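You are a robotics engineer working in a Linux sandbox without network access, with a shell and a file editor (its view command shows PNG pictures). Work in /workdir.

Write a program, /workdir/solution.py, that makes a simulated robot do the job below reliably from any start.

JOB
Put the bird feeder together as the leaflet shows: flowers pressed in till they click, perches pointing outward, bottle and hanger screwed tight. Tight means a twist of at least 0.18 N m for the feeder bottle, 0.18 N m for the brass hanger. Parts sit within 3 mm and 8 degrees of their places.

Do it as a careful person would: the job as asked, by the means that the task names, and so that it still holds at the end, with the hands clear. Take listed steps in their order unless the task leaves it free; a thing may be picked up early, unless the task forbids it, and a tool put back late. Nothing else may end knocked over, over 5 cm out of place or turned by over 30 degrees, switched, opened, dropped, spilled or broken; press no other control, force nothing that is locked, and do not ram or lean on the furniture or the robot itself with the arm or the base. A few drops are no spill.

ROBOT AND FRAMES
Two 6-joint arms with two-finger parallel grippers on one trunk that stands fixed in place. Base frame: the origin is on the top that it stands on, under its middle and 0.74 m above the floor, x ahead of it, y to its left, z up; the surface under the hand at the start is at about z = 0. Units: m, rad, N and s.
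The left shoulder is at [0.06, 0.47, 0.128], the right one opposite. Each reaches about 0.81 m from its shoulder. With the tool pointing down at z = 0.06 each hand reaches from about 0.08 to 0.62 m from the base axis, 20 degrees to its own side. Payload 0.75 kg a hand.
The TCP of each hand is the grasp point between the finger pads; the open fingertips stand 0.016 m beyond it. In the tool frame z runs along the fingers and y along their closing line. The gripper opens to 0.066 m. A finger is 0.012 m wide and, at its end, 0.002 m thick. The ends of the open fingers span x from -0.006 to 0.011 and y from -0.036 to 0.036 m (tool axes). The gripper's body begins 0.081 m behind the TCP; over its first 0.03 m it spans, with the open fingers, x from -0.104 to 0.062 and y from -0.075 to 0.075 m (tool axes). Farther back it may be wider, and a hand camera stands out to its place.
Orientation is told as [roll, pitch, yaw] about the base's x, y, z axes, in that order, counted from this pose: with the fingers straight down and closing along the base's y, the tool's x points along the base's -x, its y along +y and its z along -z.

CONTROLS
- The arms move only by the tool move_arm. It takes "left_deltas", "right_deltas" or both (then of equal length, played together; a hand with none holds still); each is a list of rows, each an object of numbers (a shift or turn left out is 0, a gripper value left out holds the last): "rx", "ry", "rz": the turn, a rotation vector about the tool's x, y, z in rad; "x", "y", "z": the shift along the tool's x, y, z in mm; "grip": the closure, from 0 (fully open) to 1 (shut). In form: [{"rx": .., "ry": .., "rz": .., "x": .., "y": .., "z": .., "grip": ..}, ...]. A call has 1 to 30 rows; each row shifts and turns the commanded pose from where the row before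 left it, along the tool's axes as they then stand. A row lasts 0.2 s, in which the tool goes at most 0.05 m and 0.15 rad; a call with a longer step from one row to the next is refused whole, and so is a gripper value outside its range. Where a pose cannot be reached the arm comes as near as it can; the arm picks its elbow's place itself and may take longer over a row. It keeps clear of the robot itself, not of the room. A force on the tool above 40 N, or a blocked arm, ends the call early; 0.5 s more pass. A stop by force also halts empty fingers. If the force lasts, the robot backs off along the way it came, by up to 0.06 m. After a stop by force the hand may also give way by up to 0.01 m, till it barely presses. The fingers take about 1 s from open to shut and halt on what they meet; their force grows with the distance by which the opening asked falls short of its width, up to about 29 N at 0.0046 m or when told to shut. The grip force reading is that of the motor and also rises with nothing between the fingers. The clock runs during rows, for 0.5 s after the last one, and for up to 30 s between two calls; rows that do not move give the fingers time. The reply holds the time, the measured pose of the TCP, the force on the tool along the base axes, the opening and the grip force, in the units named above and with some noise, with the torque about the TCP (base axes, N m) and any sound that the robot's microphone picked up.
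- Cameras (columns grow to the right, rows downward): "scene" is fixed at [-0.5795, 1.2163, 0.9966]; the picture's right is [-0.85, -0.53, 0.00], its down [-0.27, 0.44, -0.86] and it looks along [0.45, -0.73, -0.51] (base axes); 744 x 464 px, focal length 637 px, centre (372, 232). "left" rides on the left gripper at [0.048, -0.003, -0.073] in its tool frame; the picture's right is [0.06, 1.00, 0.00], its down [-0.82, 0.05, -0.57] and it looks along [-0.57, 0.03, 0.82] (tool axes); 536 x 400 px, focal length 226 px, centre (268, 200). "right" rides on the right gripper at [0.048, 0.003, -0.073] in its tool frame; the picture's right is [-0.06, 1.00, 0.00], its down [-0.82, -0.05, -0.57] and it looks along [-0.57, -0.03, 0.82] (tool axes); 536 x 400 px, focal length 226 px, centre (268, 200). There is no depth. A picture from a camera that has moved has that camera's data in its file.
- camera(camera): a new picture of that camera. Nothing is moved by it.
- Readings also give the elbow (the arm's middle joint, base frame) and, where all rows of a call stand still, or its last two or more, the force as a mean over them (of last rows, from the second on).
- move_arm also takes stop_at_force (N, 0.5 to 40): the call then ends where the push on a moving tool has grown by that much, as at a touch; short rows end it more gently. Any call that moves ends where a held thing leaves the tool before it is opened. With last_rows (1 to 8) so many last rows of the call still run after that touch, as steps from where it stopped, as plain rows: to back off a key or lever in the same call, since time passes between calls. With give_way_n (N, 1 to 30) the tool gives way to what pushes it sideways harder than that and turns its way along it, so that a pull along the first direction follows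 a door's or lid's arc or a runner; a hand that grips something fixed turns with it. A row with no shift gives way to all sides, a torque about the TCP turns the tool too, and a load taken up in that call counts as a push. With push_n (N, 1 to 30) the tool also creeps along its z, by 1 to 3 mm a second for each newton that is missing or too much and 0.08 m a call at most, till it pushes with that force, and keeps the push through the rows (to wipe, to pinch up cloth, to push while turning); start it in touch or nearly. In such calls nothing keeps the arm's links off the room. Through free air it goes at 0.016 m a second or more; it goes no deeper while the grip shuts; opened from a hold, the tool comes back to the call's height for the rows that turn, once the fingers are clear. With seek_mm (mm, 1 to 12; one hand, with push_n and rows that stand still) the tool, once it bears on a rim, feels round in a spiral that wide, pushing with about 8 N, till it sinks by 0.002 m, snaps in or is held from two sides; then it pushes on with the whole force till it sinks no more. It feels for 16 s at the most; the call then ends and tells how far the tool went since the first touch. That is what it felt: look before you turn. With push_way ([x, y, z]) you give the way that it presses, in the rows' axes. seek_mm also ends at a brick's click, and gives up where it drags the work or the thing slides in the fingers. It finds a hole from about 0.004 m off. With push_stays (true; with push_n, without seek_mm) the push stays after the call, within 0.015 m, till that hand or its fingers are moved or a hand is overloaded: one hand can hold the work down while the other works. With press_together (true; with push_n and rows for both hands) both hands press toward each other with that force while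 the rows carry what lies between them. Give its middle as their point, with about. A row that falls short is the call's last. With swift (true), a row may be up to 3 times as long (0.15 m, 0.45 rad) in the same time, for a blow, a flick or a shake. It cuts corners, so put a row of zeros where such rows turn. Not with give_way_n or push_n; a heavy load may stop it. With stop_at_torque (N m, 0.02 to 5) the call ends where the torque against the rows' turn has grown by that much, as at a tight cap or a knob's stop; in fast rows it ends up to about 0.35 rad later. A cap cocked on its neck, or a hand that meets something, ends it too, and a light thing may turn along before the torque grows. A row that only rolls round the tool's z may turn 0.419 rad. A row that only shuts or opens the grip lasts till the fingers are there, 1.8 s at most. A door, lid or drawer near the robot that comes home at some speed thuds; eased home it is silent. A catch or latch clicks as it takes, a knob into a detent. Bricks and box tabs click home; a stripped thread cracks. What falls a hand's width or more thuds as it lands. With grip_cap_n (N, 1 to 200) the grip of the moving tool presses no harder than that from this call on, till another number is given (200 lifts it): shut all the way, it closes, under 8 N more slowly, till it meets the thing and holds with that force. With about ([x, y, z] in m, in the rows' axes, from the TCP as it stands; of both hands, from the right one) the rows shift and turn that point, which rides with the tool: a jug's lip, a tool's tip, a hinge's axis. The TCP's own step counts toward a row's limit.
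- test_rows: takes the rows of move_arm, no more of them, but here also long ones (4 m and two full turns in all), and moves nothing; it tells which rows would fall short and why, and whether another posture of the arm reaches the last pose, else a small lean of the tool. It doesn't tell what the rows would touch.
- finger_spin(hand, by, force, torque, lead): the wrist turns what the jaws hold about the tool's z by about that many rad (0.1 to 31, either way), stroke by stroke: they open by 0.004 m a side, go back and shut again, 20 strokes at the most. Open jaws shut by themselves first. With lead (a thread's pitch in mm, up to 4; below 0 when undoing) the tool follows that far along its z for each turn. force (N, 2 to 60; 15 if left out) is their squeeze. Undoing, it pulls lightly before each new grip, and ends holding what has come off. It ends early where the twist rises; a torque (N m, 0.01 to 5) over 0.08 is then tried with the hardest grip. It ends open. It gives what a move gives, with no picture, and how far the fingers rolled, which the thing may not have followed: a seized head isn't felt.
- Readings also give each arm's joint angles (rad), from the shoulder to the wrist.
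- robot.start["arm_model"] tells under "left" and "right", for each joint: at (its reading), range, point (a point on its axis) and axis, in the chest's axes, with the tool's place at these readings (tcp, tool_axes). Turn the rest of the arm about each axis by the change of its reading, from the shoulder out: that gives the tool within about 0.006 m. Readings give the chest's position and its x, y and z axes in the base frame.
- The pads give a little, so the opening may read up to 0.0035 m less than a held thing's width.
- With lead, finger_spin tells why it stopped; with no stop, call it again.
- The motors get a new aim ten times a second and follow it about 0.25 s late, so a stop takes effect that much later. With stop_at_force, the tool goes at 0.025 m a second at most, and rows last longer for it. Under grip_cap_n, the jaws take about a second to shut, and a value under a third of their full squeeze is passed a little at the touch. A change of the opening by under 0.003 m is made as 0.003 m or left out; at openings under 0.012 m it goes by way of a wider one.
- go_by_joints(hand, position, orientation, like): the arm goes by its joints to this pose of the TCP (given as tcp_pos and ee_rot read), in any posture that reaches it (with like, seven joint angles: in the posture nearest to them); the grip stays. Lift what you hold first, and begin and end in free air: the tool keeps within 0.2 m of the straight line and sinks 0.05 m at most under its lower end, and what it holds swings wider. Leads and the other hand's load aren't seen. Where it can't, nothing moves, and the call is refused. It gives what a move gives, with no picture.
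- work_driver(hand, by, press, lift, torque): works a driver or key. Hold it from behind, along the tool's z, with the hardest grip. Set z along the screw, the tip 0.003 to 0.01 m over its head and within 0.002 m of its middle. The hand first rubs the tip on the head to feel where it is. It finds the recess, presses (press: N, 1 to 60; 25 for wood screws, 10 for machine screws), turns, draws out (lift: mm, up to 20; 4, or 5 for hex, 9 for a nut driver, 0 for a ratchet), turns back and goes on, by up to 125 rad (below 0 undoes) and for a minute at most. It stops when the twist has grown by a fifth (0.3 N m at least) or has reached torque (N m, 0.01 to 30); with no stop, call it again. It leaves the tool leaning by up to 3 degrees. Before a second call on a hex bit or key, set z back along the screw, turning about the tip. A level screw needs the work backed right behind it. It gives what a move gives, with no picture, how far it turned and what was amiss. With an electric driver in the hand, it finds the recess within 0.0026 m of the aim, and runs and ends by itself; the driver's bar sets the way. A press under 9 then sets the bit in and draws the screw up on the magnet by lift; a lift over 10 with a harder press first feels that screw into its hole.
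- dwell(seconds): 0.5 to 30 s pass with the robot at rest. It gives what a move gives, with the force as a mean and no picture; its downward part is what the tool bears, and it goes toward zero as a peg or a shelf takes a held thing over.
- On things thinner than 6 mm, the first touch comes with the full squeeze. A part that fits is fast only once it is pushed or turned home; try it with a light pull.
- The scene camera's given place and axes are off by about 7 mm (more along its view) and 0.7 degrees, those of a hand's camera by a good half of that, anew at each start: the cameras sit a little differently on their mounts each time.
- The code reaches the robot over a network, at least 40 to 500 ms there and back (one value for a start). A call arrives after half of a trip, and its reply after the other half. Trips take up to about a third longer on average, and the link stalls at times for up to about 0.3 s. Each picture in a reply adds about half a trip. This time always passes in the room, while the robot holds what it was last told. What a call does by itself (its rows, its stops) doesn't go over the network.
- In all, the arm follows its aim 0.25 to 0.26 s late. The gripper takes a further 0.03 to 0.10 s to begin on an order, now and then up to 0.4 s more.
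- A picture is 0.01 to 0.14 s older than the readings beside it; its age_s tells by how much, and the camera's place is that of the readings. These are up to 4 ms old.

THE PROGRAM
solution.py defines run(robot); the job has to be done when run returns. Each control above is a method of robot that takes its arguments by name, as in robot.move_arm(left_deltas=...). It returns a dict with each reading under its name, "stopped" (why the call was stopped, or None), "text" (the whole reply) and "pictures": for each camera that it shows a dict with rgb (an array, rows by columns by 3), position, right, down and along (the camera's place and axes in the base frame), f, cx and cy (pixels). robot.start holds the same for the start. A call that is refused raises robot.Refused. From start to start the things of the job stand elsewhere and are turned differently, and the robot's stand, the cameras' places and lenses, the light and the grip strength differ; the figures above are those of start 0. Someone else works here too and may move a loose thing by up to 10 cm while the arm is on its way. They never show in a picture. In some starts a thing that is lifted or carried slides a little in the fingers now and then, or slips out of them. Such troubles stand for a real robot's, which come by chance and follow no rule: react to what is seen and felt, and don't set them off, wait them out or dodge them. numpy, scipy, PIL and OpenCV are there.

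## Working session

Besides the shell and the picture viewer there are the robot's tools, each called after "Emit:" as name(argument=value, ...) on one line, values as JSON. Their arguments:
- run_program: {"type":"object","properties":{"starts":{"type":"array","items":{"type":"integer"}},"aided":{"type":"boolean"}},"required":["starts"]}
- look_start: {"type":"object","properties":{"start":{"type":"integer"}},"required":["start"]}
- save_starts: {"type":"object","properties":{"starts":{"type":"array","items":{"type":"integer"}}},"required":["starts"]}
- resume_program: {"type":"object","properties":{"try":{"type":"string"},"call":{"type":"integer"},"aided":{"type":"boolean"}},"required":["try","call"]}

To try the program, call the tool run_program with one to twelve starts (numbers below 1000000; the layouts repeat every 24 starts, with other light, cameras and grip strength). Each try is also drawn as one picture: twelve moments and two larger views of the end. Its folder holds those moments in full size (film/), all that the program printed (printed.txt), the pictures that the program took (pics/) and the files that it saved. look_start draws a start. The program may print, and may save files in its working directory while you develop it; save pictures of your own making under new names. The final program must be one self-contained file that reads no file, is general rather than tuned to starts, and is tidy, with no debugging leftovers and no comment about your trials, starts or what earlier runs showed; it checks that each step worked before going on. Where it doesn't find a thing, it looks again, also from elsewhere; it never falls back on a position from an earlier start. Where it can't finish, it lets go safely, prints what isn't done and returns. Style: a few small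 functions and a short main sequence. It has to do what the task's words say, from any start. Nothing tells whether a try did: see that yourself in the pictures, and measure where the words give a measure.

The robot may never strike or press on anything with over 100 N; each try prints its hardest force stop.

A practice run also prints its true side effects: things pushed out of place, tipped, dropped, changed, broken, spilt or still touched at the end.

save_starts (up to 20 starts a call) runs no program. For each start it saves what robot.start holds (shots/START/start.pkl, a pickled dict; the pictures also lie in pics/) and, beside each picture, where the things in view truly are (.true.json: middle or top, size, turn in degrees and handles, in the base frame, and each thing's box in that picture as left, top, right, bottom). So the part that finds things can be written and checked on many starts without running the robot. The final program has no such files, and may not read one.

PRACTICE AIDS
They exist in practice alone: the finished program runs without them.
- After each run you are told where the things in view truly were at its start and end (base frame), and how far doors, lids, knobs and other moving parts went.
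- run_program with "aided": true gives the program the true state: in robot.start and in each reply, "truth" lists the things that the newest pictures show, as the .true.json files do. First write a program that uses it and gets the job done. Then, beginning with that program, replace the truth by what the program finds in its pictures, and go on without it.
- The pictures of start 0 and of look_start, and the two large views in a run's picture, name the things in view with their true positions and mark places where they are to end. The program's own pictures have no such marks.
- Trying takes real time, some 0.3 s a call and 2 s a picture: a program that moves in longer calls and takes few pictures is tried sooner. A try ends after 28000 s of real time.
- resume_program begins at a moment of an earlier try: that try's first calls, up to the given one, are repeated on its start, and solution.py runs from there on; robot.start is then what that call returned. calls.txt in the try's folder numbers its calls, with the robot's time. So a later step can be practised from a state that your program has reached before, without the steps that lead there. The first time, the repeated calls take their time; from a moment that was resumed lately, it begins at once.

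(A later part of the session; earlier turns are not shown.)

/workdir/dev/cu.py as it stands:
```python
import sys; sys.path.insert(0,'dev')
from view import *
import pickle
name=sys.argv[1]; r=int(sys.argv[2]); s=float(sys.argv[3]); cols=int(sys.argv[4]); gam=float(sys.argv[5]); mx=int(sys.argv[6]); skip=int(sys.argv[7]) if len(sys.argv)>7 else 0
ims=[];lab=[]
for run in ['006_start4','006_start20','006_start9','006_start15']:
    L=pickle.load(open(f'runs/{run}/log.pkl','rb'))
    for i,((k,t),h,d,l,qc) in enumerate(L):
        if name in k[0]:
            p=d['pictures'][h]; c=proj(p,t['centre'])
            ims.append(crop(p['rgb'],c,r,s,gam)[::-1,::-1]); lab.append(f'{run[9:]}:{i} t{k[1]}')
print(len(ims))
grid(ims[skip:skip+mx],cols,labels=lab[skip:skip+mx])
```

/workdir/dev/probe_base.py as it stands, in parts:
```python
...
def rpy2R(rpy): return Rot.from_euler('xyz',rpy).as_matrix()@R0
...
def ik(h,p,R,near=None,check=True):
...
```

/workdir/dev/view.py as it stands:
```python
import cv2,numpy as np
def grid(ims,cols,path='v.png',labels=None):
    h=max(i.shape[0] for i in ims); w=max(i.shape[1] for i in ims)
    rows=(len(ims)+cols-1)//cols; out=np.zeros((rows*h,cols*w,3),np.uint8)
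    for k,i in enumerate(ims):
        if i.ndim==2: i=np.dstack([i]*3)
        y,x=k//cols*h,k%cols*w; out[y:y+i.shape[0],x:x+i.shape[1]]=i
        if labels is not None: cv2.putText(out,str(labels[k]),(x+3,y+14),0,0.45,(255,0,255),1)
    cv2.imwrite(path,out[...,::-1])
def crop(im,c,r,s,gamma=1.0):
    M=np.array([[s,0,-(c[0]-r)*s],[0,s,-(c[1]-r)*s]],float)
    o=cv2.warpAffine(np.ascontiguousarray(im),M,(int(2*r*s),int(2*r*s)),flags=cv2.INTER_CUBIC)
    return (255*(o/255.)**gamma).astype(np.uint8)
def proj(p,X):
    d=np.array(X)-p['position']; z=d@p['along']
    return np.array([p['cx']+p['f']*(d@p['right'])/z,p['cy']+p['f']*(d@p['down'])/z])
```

View /workdir/v.png

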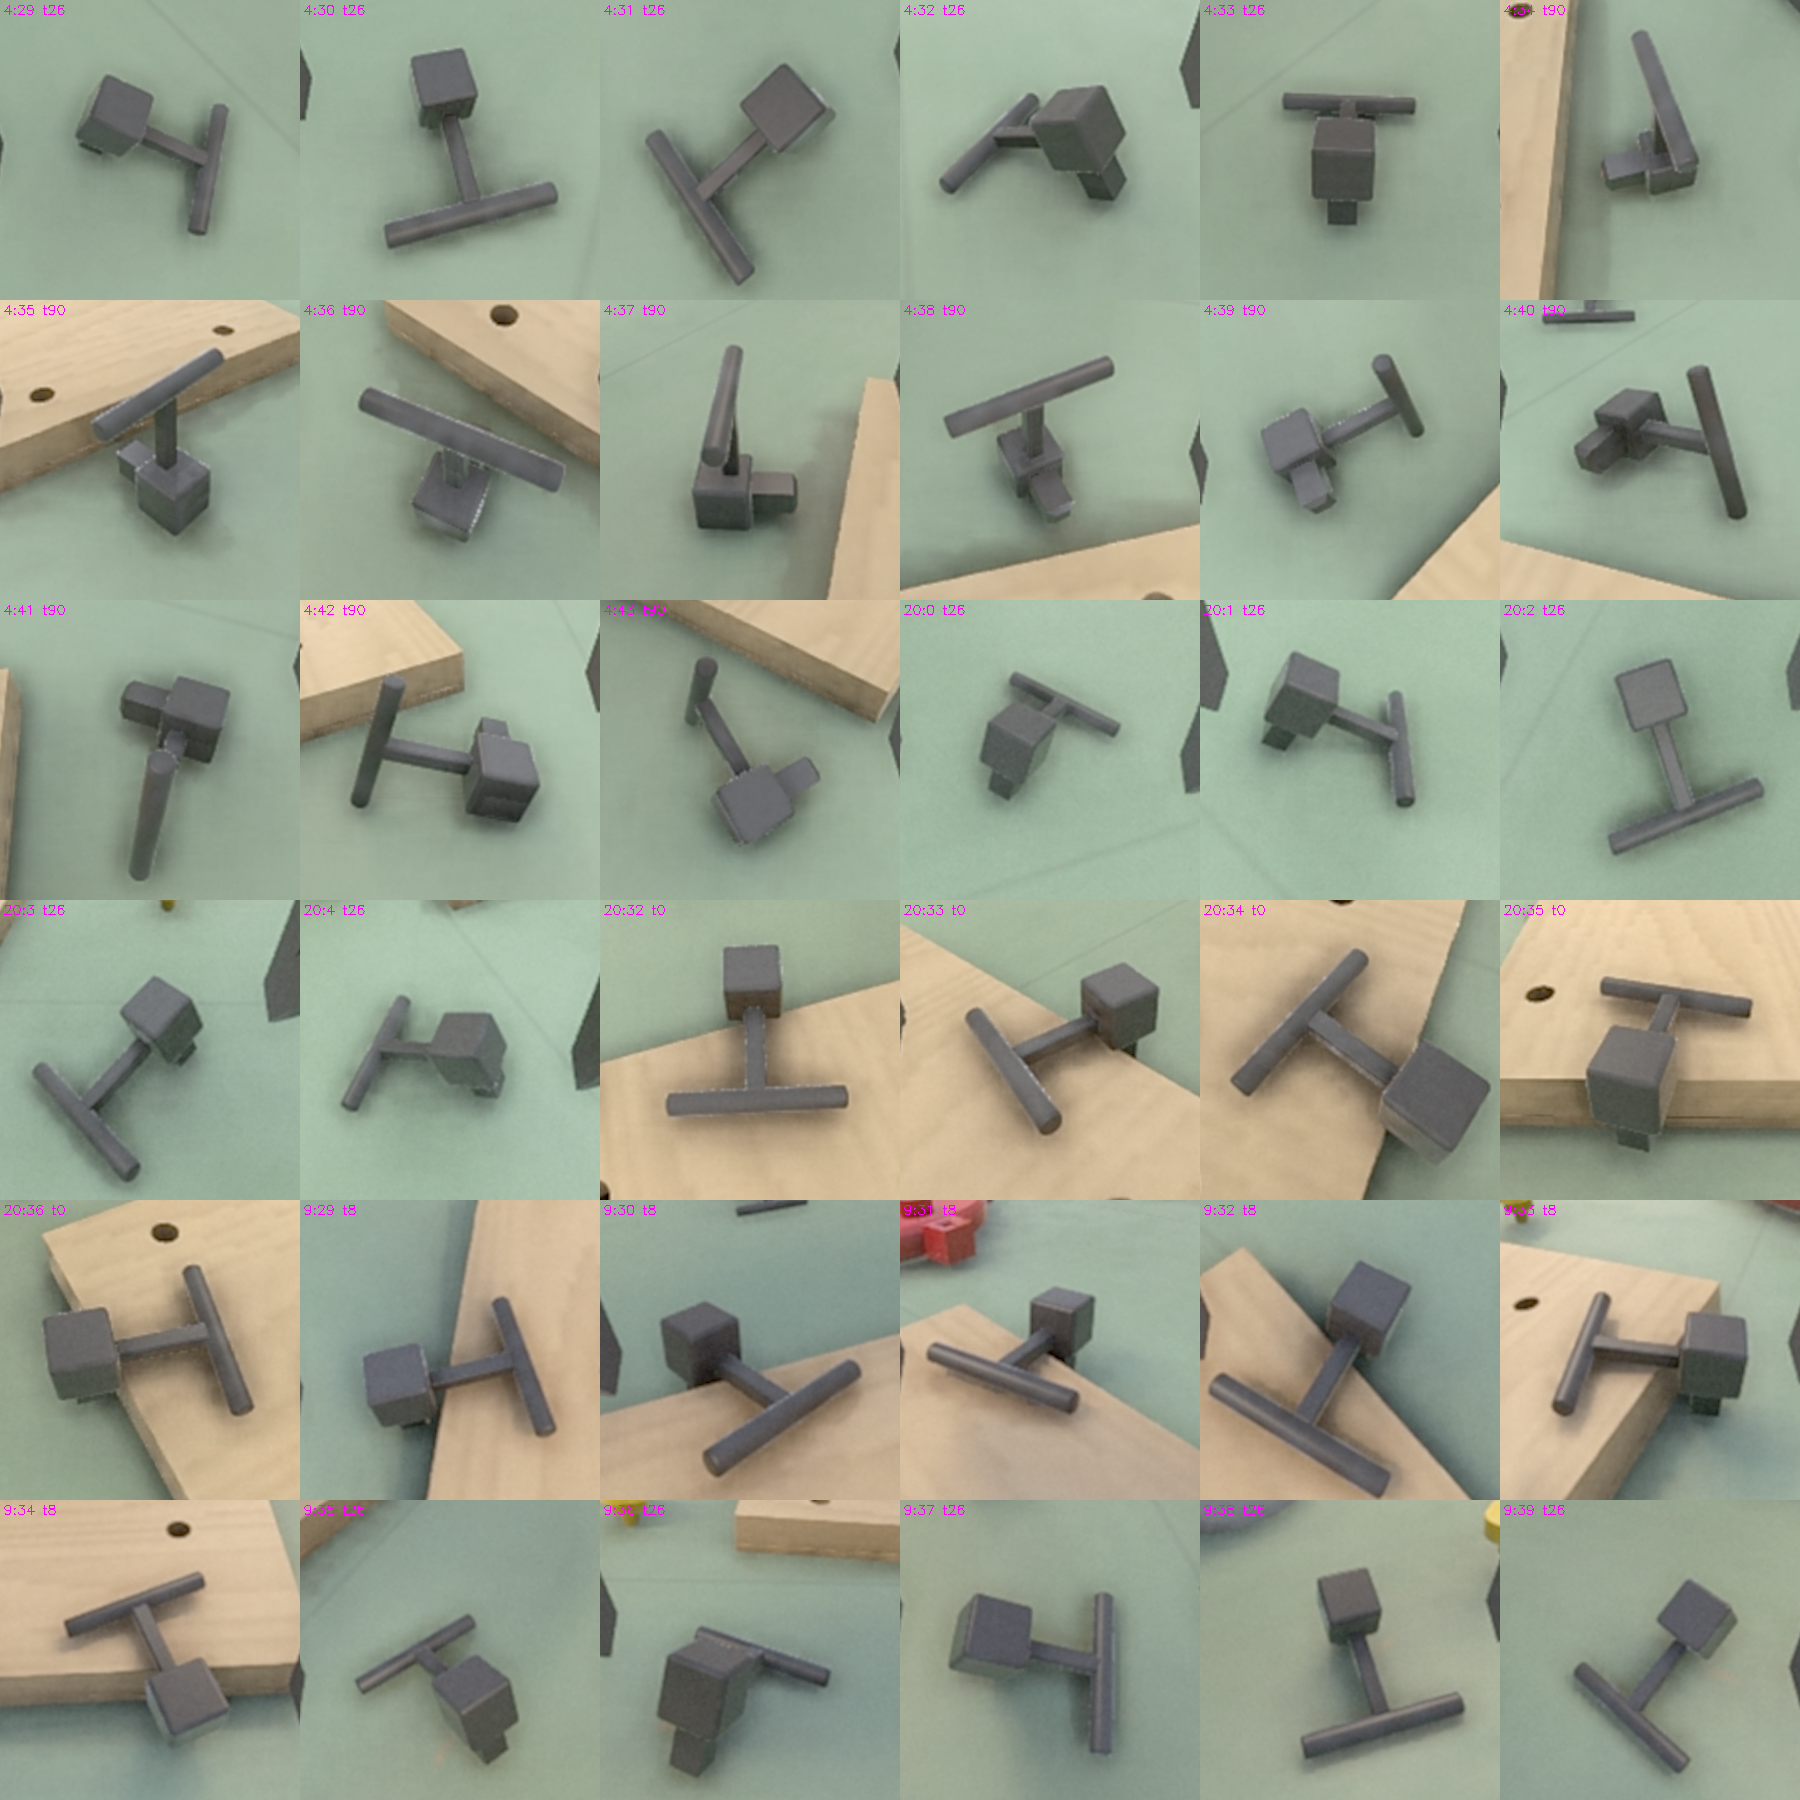

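```bash
cd /workdir; python3 dev/cu.py "hanger" 70 2 6 0.8 18; cp v.png v1.png; python3 dev/cu.py "yellow" 50 2.2 8 0.9 32; cp v.png v2.png; python3 - <<'E'
import sys; sys.path.insert(0,'dev')
from view import *
import pickle
ims=[];lab=[]
for run in ['006_start4','006_start20','006_start9','006_start15']:
    L=pickle.load(open(f'runs/{run}/log.pkl','rb'))
    for i,((k,t),h,d,l,qc) in enumerate(L):
        if 'dish' in k[0] or 'bottle' in k[0]:
            p=d['pictures'][h]; ims.append(p['rgb'][:260][::-1,::-1]); lab.append(f'{run[9:]}:{i}')
print(len(ims),lab)
grid(ims[:18],3,labels=lab,path='v3.png')
E
```

```text
10
36
40 ['4:17', '4:18', '4:19', '4:20', '4:21', '4:22', '4:23', '4:24', '4:25', '4:26', '4:27', '4:28', '20:25', '20:26', '20:27', '20:28', '20:29', '20:30', '20:31', '9:0', '9:1', '9:2', '9:3', '9:4', '9:5', '9:23', '9:24', '9:25', '9:26', '9:27', '9:28', '15:21', '15:22', '15:23', '15:24', '15:25', '15:26', '15:27', '15:28', '15:29']
```

View /workdir/v1.png

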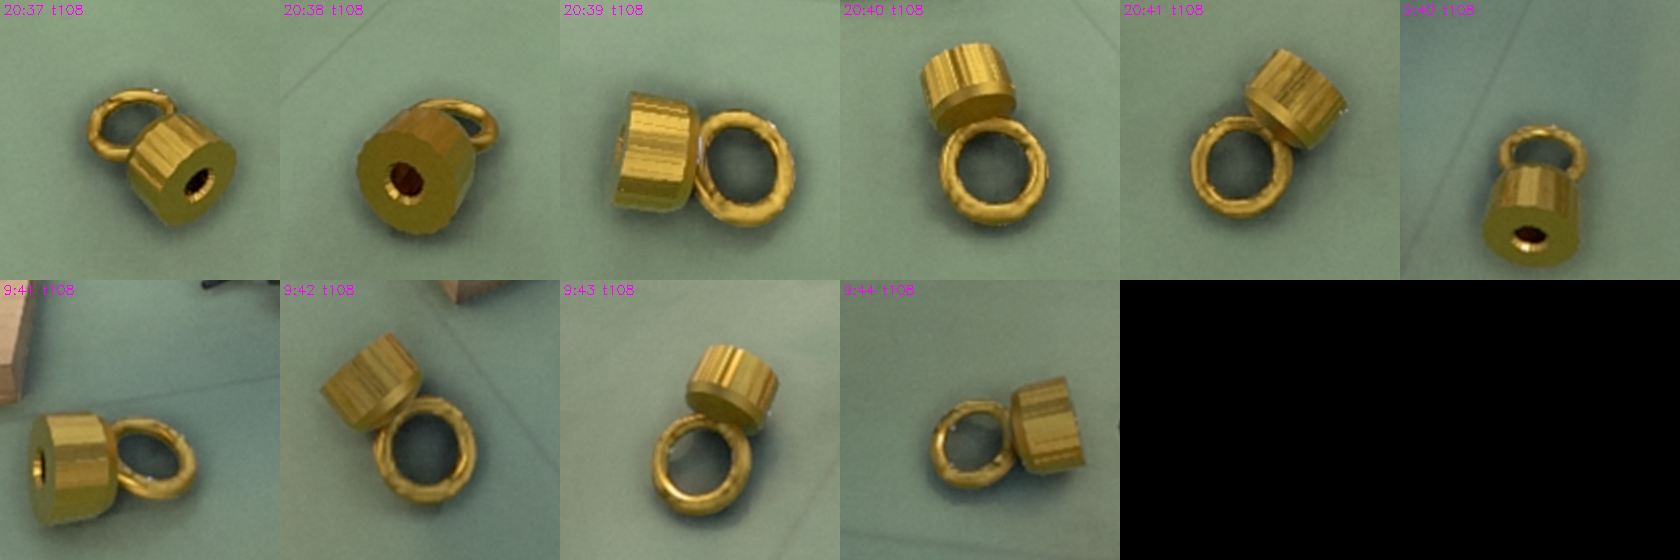

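View /workdir/v2.png

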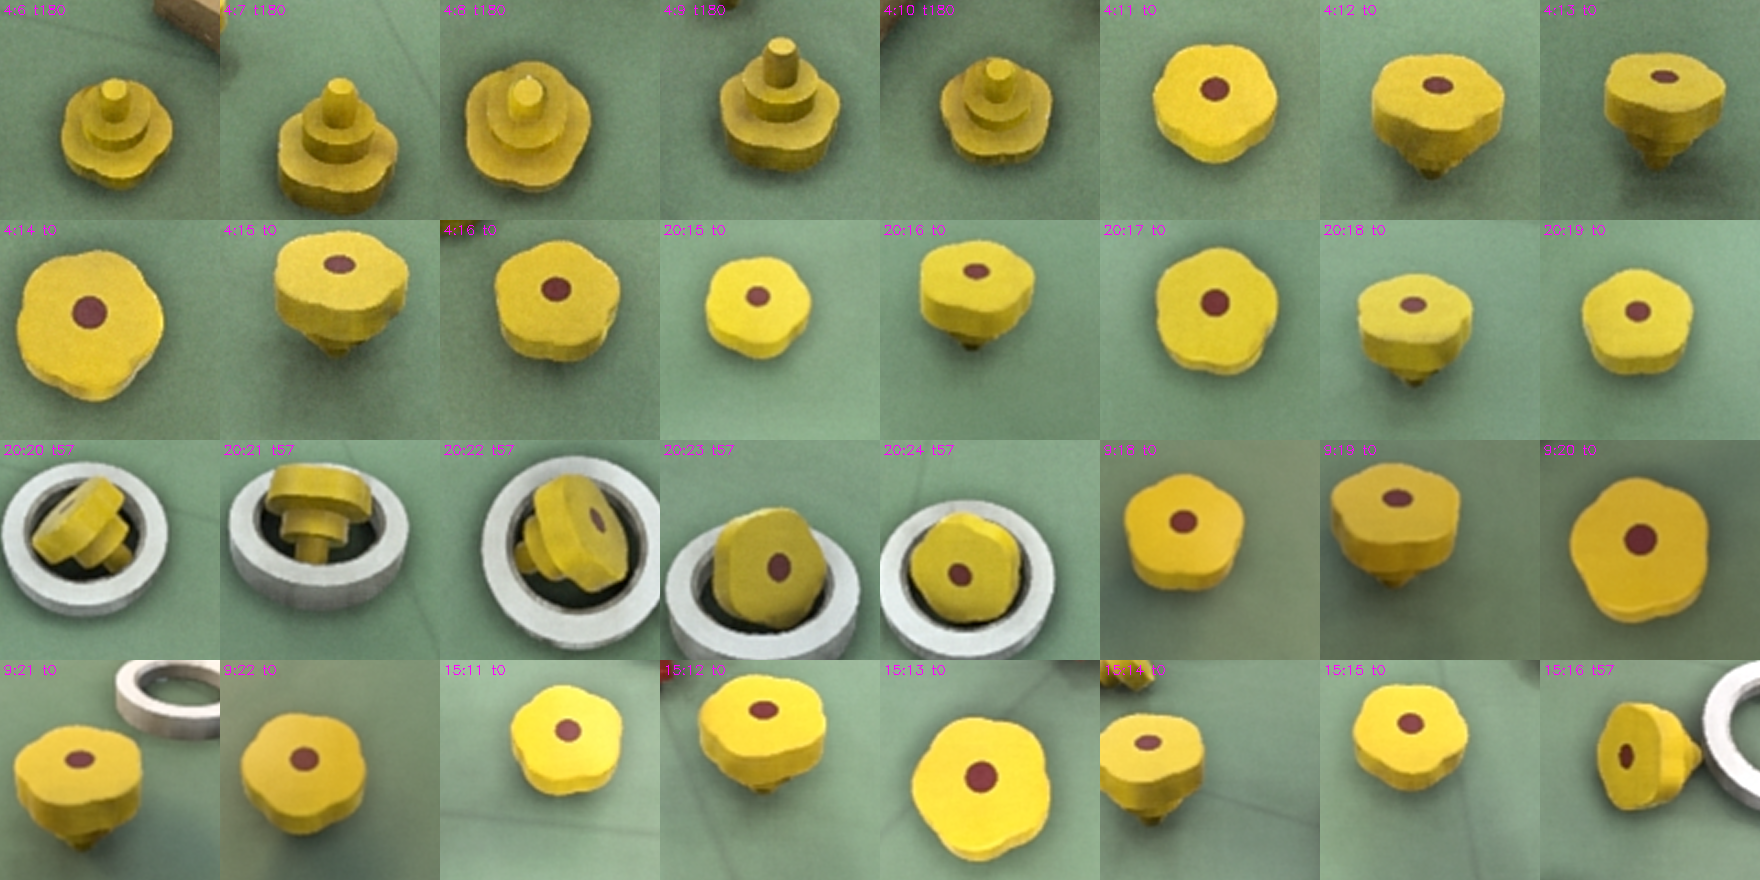

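View /workdir/v3.png

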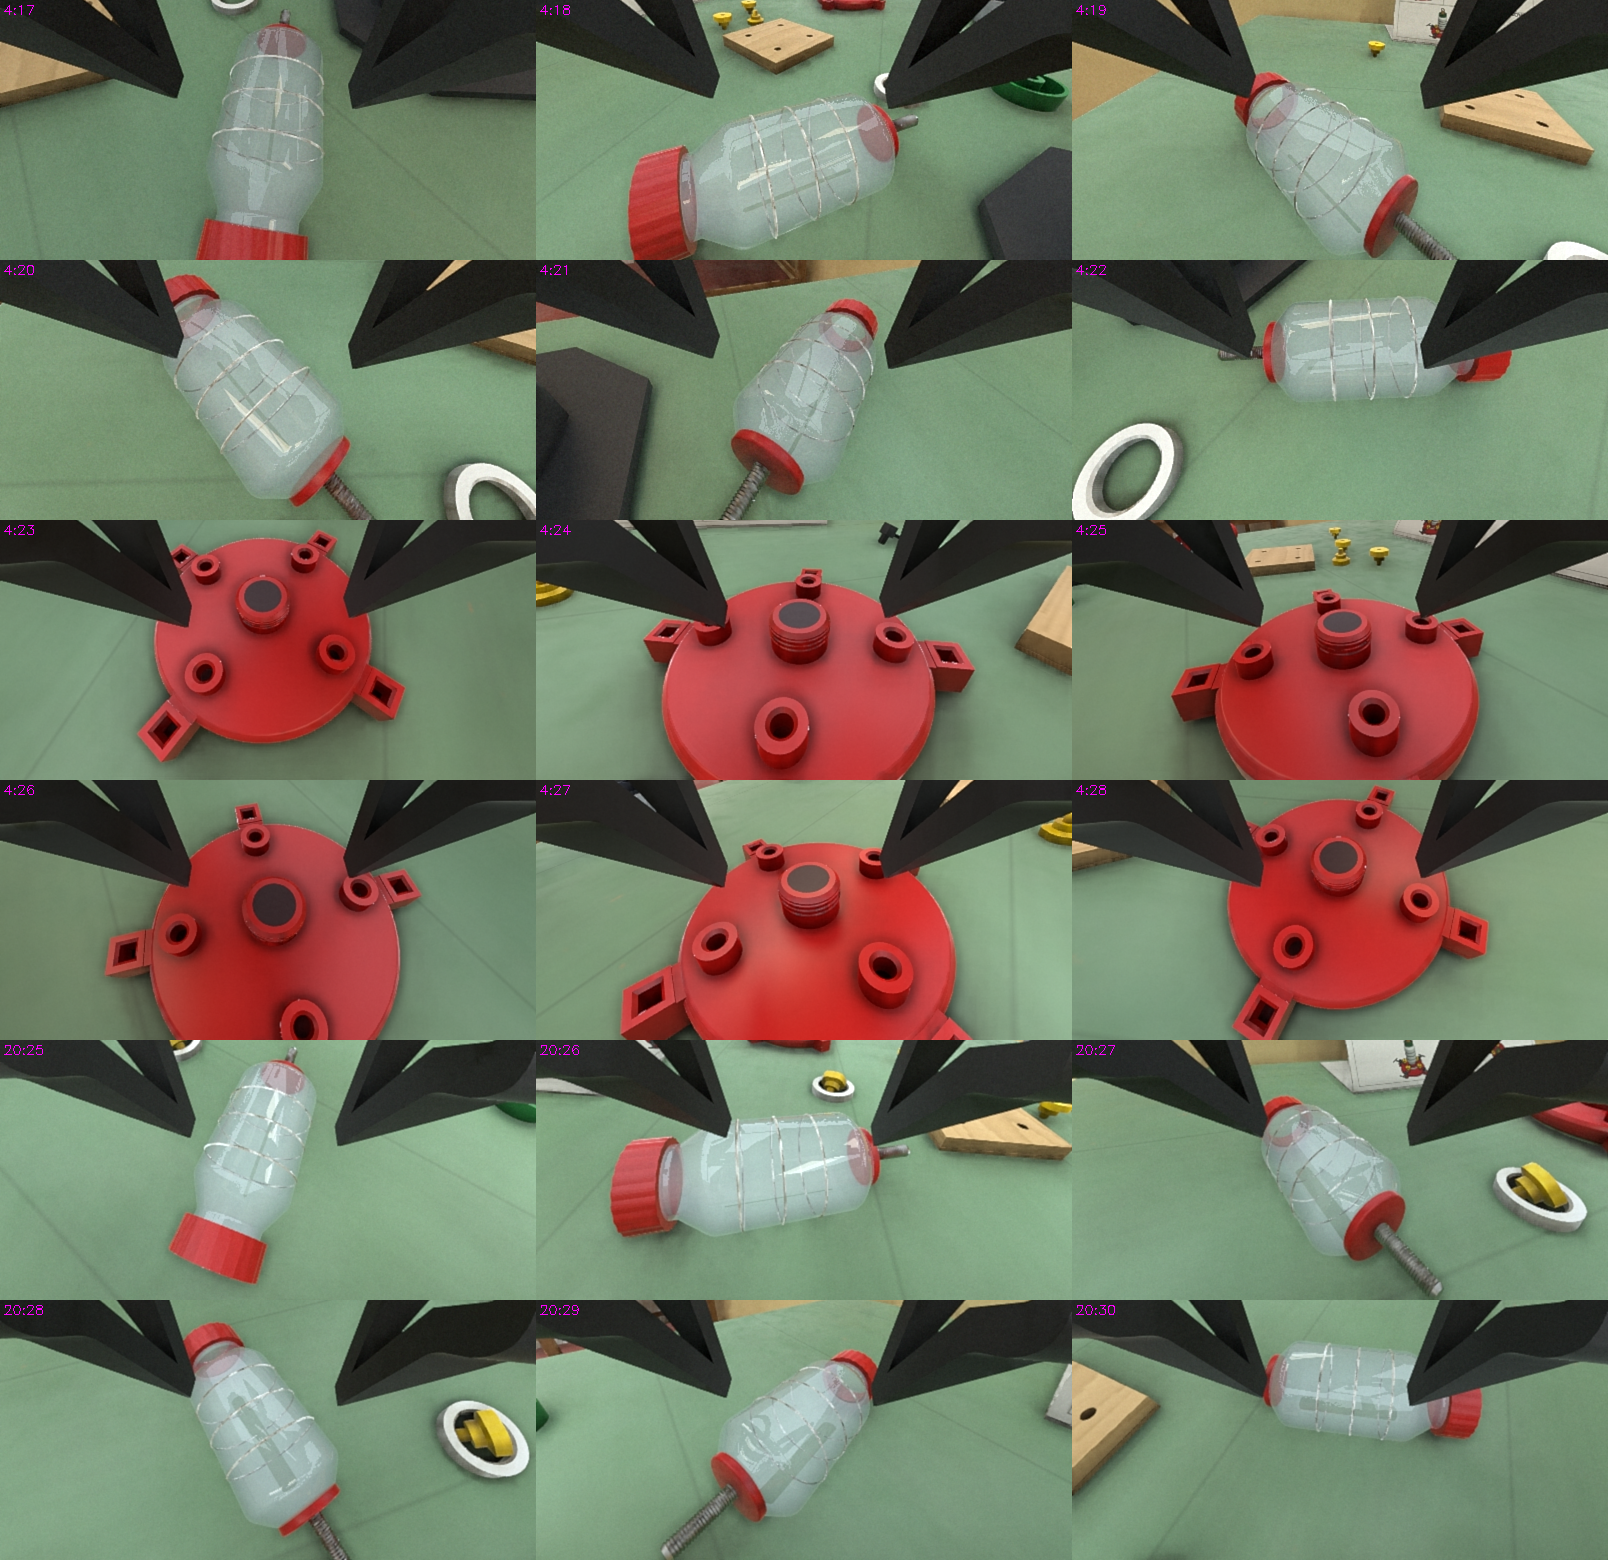

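```bash
cd /workdir; python3 - <<'E'
import sys; sys.path.insert(0,'dev')
from view import *
import pickle
L=pickle.load(open(f'runs/006_start4/log.pkl','rb'))
def im(L,i): return L[i][2]['pictures'][L[i][1]]['rgb']
a=im(L,27)[::-1,::-1][150:400,70:450]; b=im(L,26)[::-1,::-1][150:400,70:450]
grid([cv2.resize(np.ascontiguousarray(x),None,fx=3.4,fy=3.4,interpolation=cv2.INTER_CUBIC) for x in (a,b)],1,path='v1.png')
E
python3 dev/cu.py "moat" 85 1.8 6 0.7 12; cp v.png v2.png;python3 dev/cu.py "seal" 85 1.8 6 1 6 6; python3 -c "
import cv2,numpy as np
cv2.imwrite('v2.png',np.vstack([cv2.imread('v2.png'),cv2.imread('v.png')]))"
```

```text
17
22
```

View /workdir/v1.png

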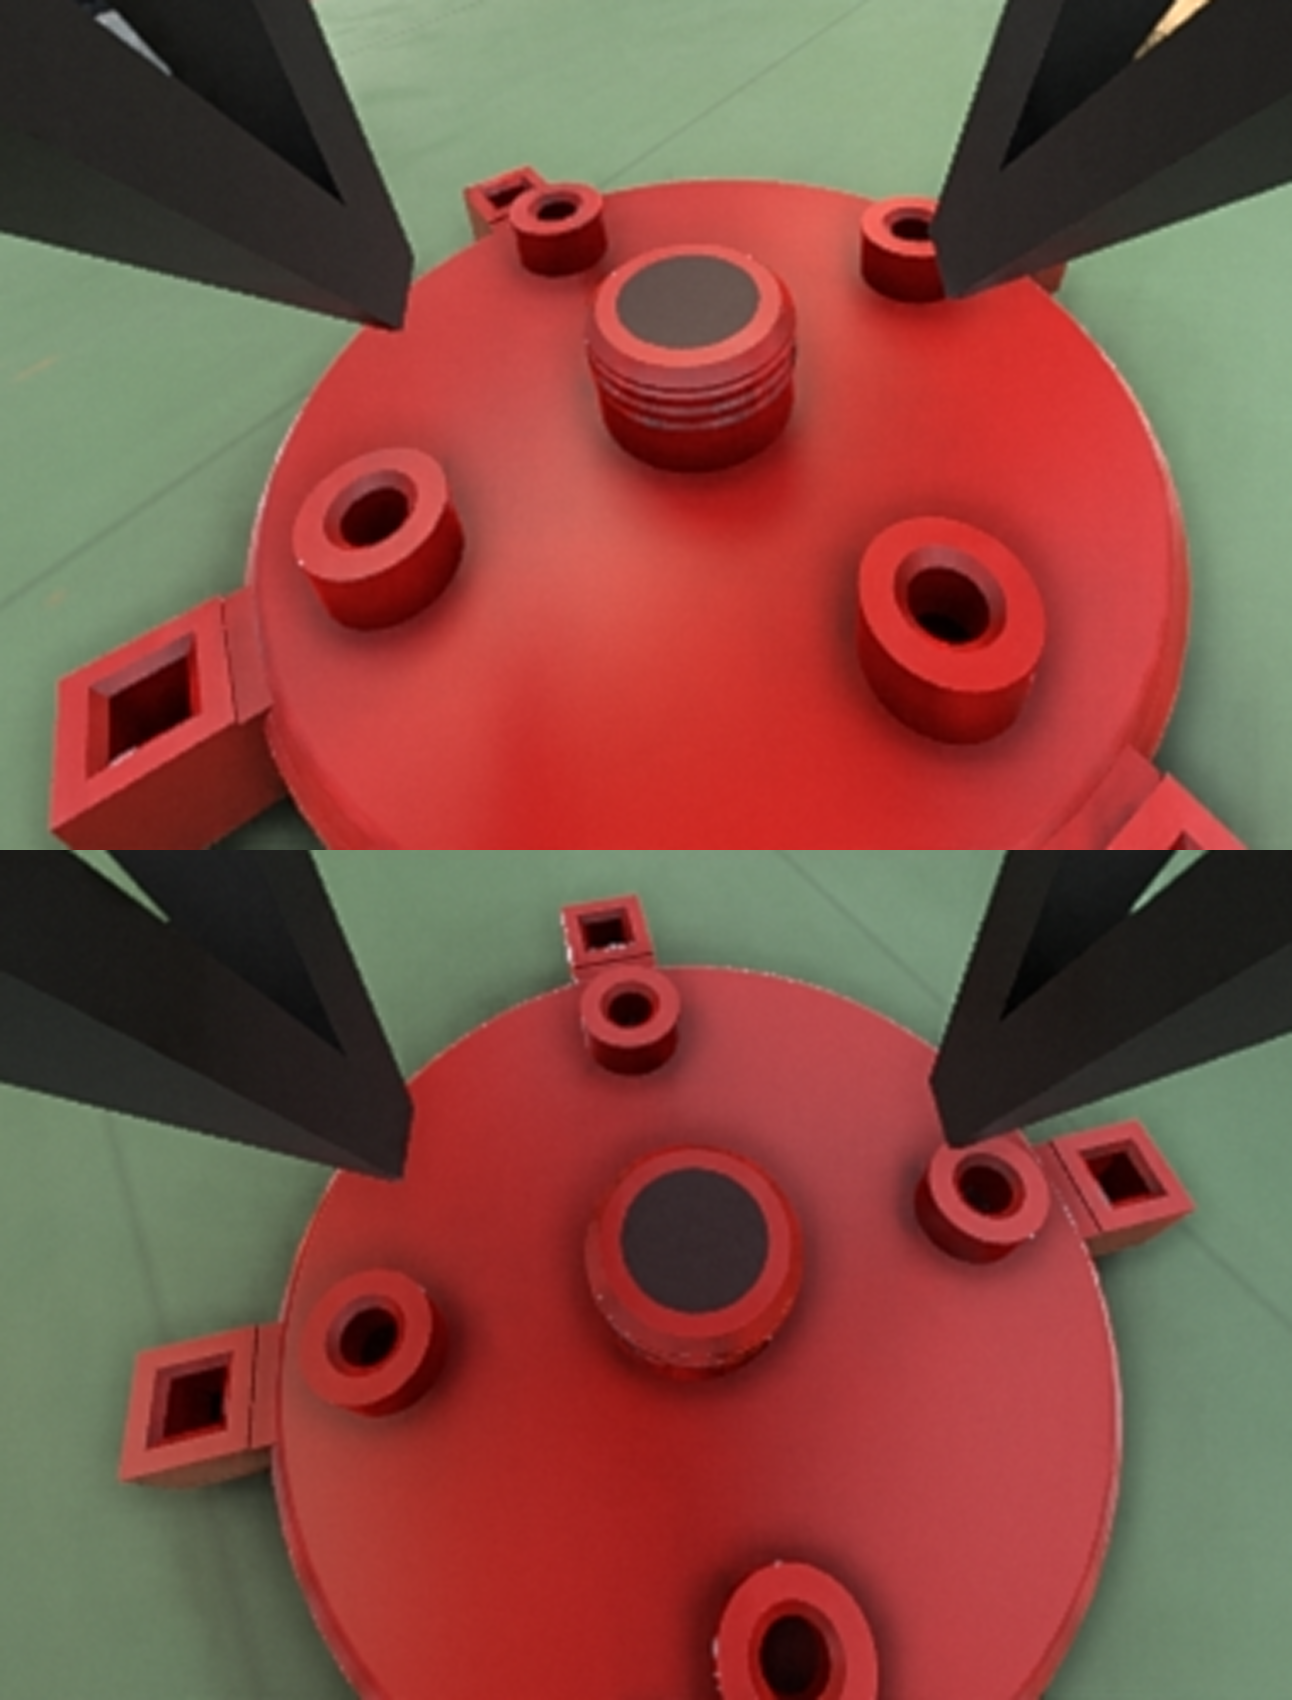

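View /workdir/v2.png

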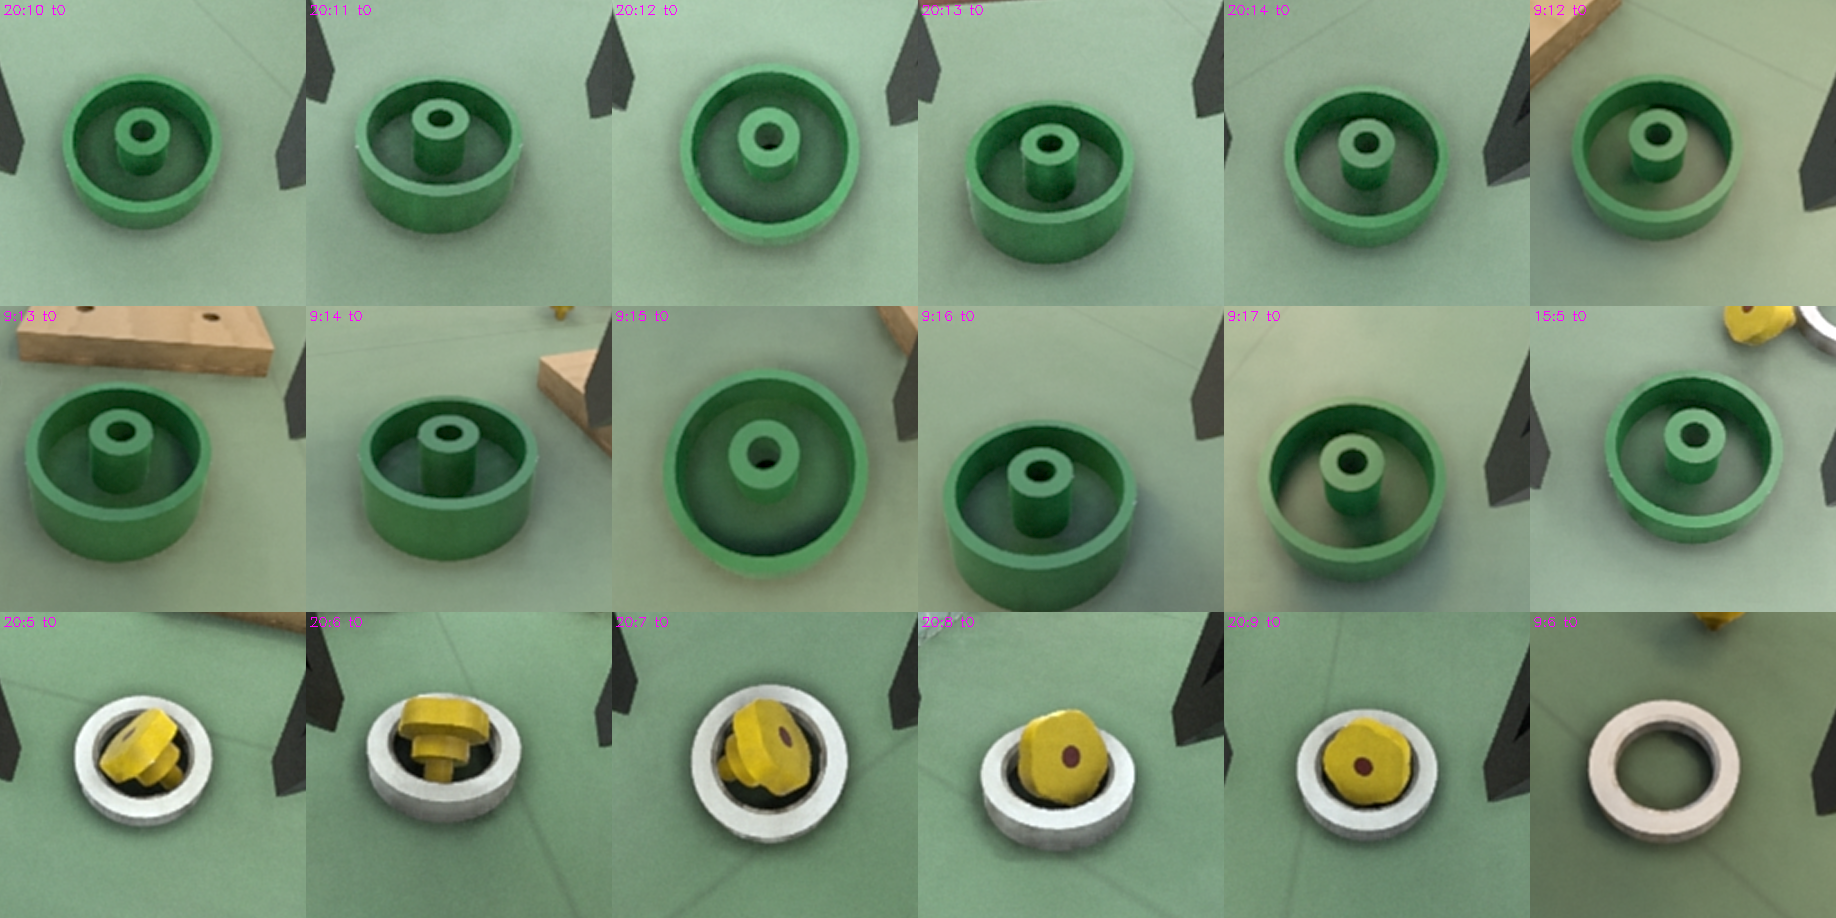

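```bash
cd /workdir; cat > dev/fr.py <<'E'
import sys,os; sys.path.insert(0,'dev')
os.chdir('/tmp'); sys.path.insert(0,'/workdir/dev')
from probe_base import *
os.chdir('/workdir')
M=pickle.load(open('runs/006_start4/mov.pkl','rb'))
prev=None
for tag,h,qc,cp,cR,d in M:
    if tag in('small','wait') and h=='right':
        p=np.array(d[h+'_tcp_pos']); R=rpy2R(d[h+'_ee_rot']); q=np.array(d[h+'_joint angles'])[[0,1,3,4,5,6]]
        qi=ik(h,p,R,qc,False)
        if prev is not None: print(tag[:4],'dcmd',np.round((qc-prev[0])*1000),'moved',np.round((q-prev[1])*1000),'e',np.round((q-qc)*1000),'ik-q',np.round((qi-q)*1000,1),d[h+'_ft_force'])
        prev=(qc,q)
E
python3 dev/fr.py; python3 -c "import matplotlib; print(matplotlib.__version__)"; which gcc cc; python3 -c "import numba"; pip list 2>/dev/null | head -40
```

```text
wait dcmd [0. 0. 0. 0. 0. 0.] moved [ 0.  0.  2. -1.  0.  2.] e [-1.  3.  5.  1.  2. -4.] ik-q [ 0.4 -0.2 -0.  -1.  -2.4  0.8] [0.9, 0.0, 5.3]
smal dcmd [-22.  12. -12.  32.  12.  23.] moved [-16.  12.  -2.  28.   8.  26.] e [ 5.  3. 15. -3. -2. -1.] ik-q [ 0.1  0.6 -0.  -0.1 -1.2 -0.7] [-7.5, -16.3, -4.4]
smal dcmd [ 23. -25. -21. -32.  36. -36.] moved [ 14.   2. -14. -21.  30. -29.] e [-4. 30. 22.  8. -8.  6.] ik-q [-0.  -0.5 -1.6 -0.3  0.1  1. ] [-1.1, -3.3, -7.1]
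smal dcmd [-40.  60. -79.  49.  40. -47.] moved [-30.  29. -77.  34.  40. -47.] e [ 6. -1. 24. -7. -8.  6.] ik-q [ 0.3  0.1 -0.3  0.9 -0.2  1.1] [-8.0, -16.2, -5.3]
smal dcmd [  13.  -78.  173.  -15. -170.  -11.] moved [   6.  -31.  145.   -8. -150.  -13.] e [-0. 45. -3.  0. 12.  4.] ik-q [-0.7 -1.5  2.5  0.9 -1.5  0.1] [9.6, 18.2, 0.6]
smal dcmd [ -3.  -3. -38.  19.  80.  26.] moved [  0.  -9. -14.  14.  59.  19.] e [ 3. 40. 20. -5. -9. -3.] ik-q [-0.1 -0.3  0.4  0.3  0.5  1.5] [2.0, 2.6, -8.0]
smal dcmd [ 38.  19. -23. -51. -34.  53.] moved [ 33.  -1. -14. -44. -22.  51.] e [-2. 20. 29.  2.  2. -5.] ik-q [-0.6 -0.1  0.2  1.5 -0.8  0.1] [-1.0, -3.7, -4.8]
smal dcmd [-36.  -2.  15.  23.   2. -95.] moved [-30.   0.  -3.  18.  -2. -87.] e [ 4. 22. 11. -3. -1.  3.] ik-q [ 0.5 -0.2  0.3 -0.2 -0.1  1.4] [4.1, 9.3, -0.1]
smal dcmd [  8.  -6.  17.  32. -20.  61.] moved [  2.   0.  12.  31. -17.  50.] e [-2. 28.  6. -4.  1. -8.] ik-q [-1.2 -1.2 -0.3  0.1 -0.2  2.2] [6.7, 12.8, 2.9]
wait dcmd [0. 0. 0. 0. 0. 0.] moved [0. 0. 0. 0. 0. 7.] e [-2. 28.  6. -4.  1. -1.] ik-q [-0.3 -1.3  0.6 -0.  -1.1  1.1] [6.0, 11.2, 2.1]
smal dcmd [-29.   9. -31.  18.  51. -12.] moved [-21.   0. -19.  17.  40.  -7.] e [  6.  19.  18.  -5. -10.   4.] ik-q [ 0.5 -2.   1.7  0.6 -1.7  1.7] [-4.5, -8.5, -6.0]
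smal dcmd [ 32.  57. -71. -21.  21. -14.] moved [ 21.  34. -60. -14.  17. -14.] e [ -5.  -5.  29.   2. -14.   4.] ik-q [-0.5 -0.   1.2  0.2 -0.7  1.2] [-7.2, -16.4, -4.7]
smal dcmd [ 16. -58.  92. -68. -34. -40.] moved [ 16.  -7.  56. -68. -10. -38.] e [-5. 46. -8.  2. 10.  6.] ik-q [-1.2  0.3  1.   1.7 -1.5  0.8] [9.1, 19.8, 1.5]
smal dcmd [ -7.  40. -70.  49.  61.  30.] moved [  0.  -1. -52.  42.  52.  19.] e [ 2.  5. 10. -5.  1. -5.] ik-q [ 0.2 -0.4  0.6 -0.7  0.3  2.1] [-7.3, -14.8, -4.8]
smal dcmd [-32. -28.  49.  47. -17.  38.] moved [-30.   0.  35.  49. -10.  37.] e [ 4. 33. -4. -3.  7. -6.] ik-q [ 0.1 -0.9  2.  -2.1 -3.4  1.2] [6.7, 14.4, 3.5]
smal dcmd [  43.  -81.  146.  -79. -174.   44.] moved [  33.  -70.  143.  -68. -170.   42.] e [-6. 44. -6.  8. 12. -8.] ik-q [ 0.4 -0.5 -0.9  1.3  1.5  0.5] [8.8, 17.7, 0.5]
smal dcmd [ -44.  118. -236.   42.  243.  -66.] moved [ -30.   68. -204.   26.  218.  -51.] e [  8.  -6.  25.  -7. -13.   7.] ik-q [-0.3 -0.6  1.4  0.7 -1.2  1.8] [-7.8, -15.9, -4.2]
smal dcmd [ 38.  16.  -2.  -6. -55.  57.] moved [ 27.  23. -16.   4. -29.  44.] e [-3.  1. 11.  3. 13. -6.] ik-q [-0.4 -1.8  0.7 -0.4 -0.4 -0.6] [-5.0, -12.6, -0.8]
wait dcmd [0. 0. 0. 0. 0. 0.] moved [ 0.  0.  0.  1. -7.  0.] e [-3.  1. 11.  4.  6. -6.] ik-q [-0.7 -0.5 -0.7  0.3  0.7  1. ] [-3.0, -10.1, -0.9]
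smal dcmd [-38. -75.  95.   6. -42. -93.] moved [-30. -34.  84.   0. -42. -82.] e [ 5. 43.  0. -2.  6.  5.] ik-q [ 0.9  0.1  0.2 -0.8 -0.6  0.7] [8.2, 19.8, 1.3]
smal dcmd [ 46.  44. -38. -15. -16.  83.] moved [ 38.   2. -21. -13. -19.  75.] e [-3.  1. 17.  1.  3. -2.] ik-q [ 0.3 -0.2 -0.6 -1.6 -1.   2. ] [-6.8, -15.3, -2.7]
smal dcmd [-12. -31.  46. -13. -24. -17.] moved [ -5.   2.  26. -11. -20. -11.] e [ 4. 33. -3.  2.  8.  4.] ik-q [ 0.1 -0.6 -0.8 -0.3  0.7  1.7] [5.1, 14.7, 2.8]
smal dcmd [-40.  39. -57.  22.  29. -14.] moved [-40.   5. -40.  18.  16. -15.] e [ 4. -1. 14. -2. -6.  2.] ik-q [ 0.   0.9 -0.1 -0.4 -0.2 -0.4] [-7.5, -15.9, -3.6]
smal dcmd [ 26. -32.  59.  -9.   9. -45.] moved [ 21.   2.  31.  -6.  23. -44.] e [ -1.  33. -14.   1.   8.   3.] ik-q [-0.4 -0.5  0.7 -0.9 -1.9  0.9] [5.5, 11.2, 1.2]
smal dcmd [ 12. -19.  64. -17. -83.  50.] moved [ 12.  -5.  68. -15. -77.  40.] e [ -0.  47. -10.   3.  14.  -7.] ik-q [-0.2 -0.5 -0.5 -0.2  0.1  1.8] [9.0, 18.5, 0.4]
smal dcmd [  -9.   45. -105.   48.  104.   23.] moved [ -3.   3. -92.  41.  93.  28.] e [ 5.  6.  4. -4.  3. -2.] ik-q [ 0.3  0.5 -0.7  1.6  0.9  0.2] [-8.2, -14.9, -3.3]
smal dcmd [  2. -43.  50.   1. -55. -44.] moved [  0.  -2.  38.   2. -46. -35.] e [ 3. 47. -8. -3. 13.  7.] ik-q [-0.5  0.5 -0.9  0.5  0.8  0.4] [8.3, 20.0, 0.6]
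wait dcmd [0. 0. 0. 0. 0. 0.] moved [ 0. -1.  2.  0.  0. -2.] e [ 3. 46. -6. -3. 13.  5.] ik-q [-0.7 -0.5 -1.2  0.5  0.   2.2] [6.5, 17.7, 1.2]Traceback (most recent call last):
  File "<string>", line 1, in <module>
    import matplotlib; print(matplotlib.__version__)
    ^^^^^^^^^^^^^^^^^
ModuleNotFoundError: No module named 'matplotlib'
which: no gcc in (/usr/local/sbin:/usr/local/bin:/usr/sbin:/usr/bin:/sbin:/bin)
which: no cc in (/usr/local/sbin:/usr/local/bin:/usr/sbin:/usr/bin:/sbin:/bin)
Traceback (most recent call last):
  File "<string>", line 1, in <module>
    import numba
ModuleNotFoundError: No module named 'numba'
```

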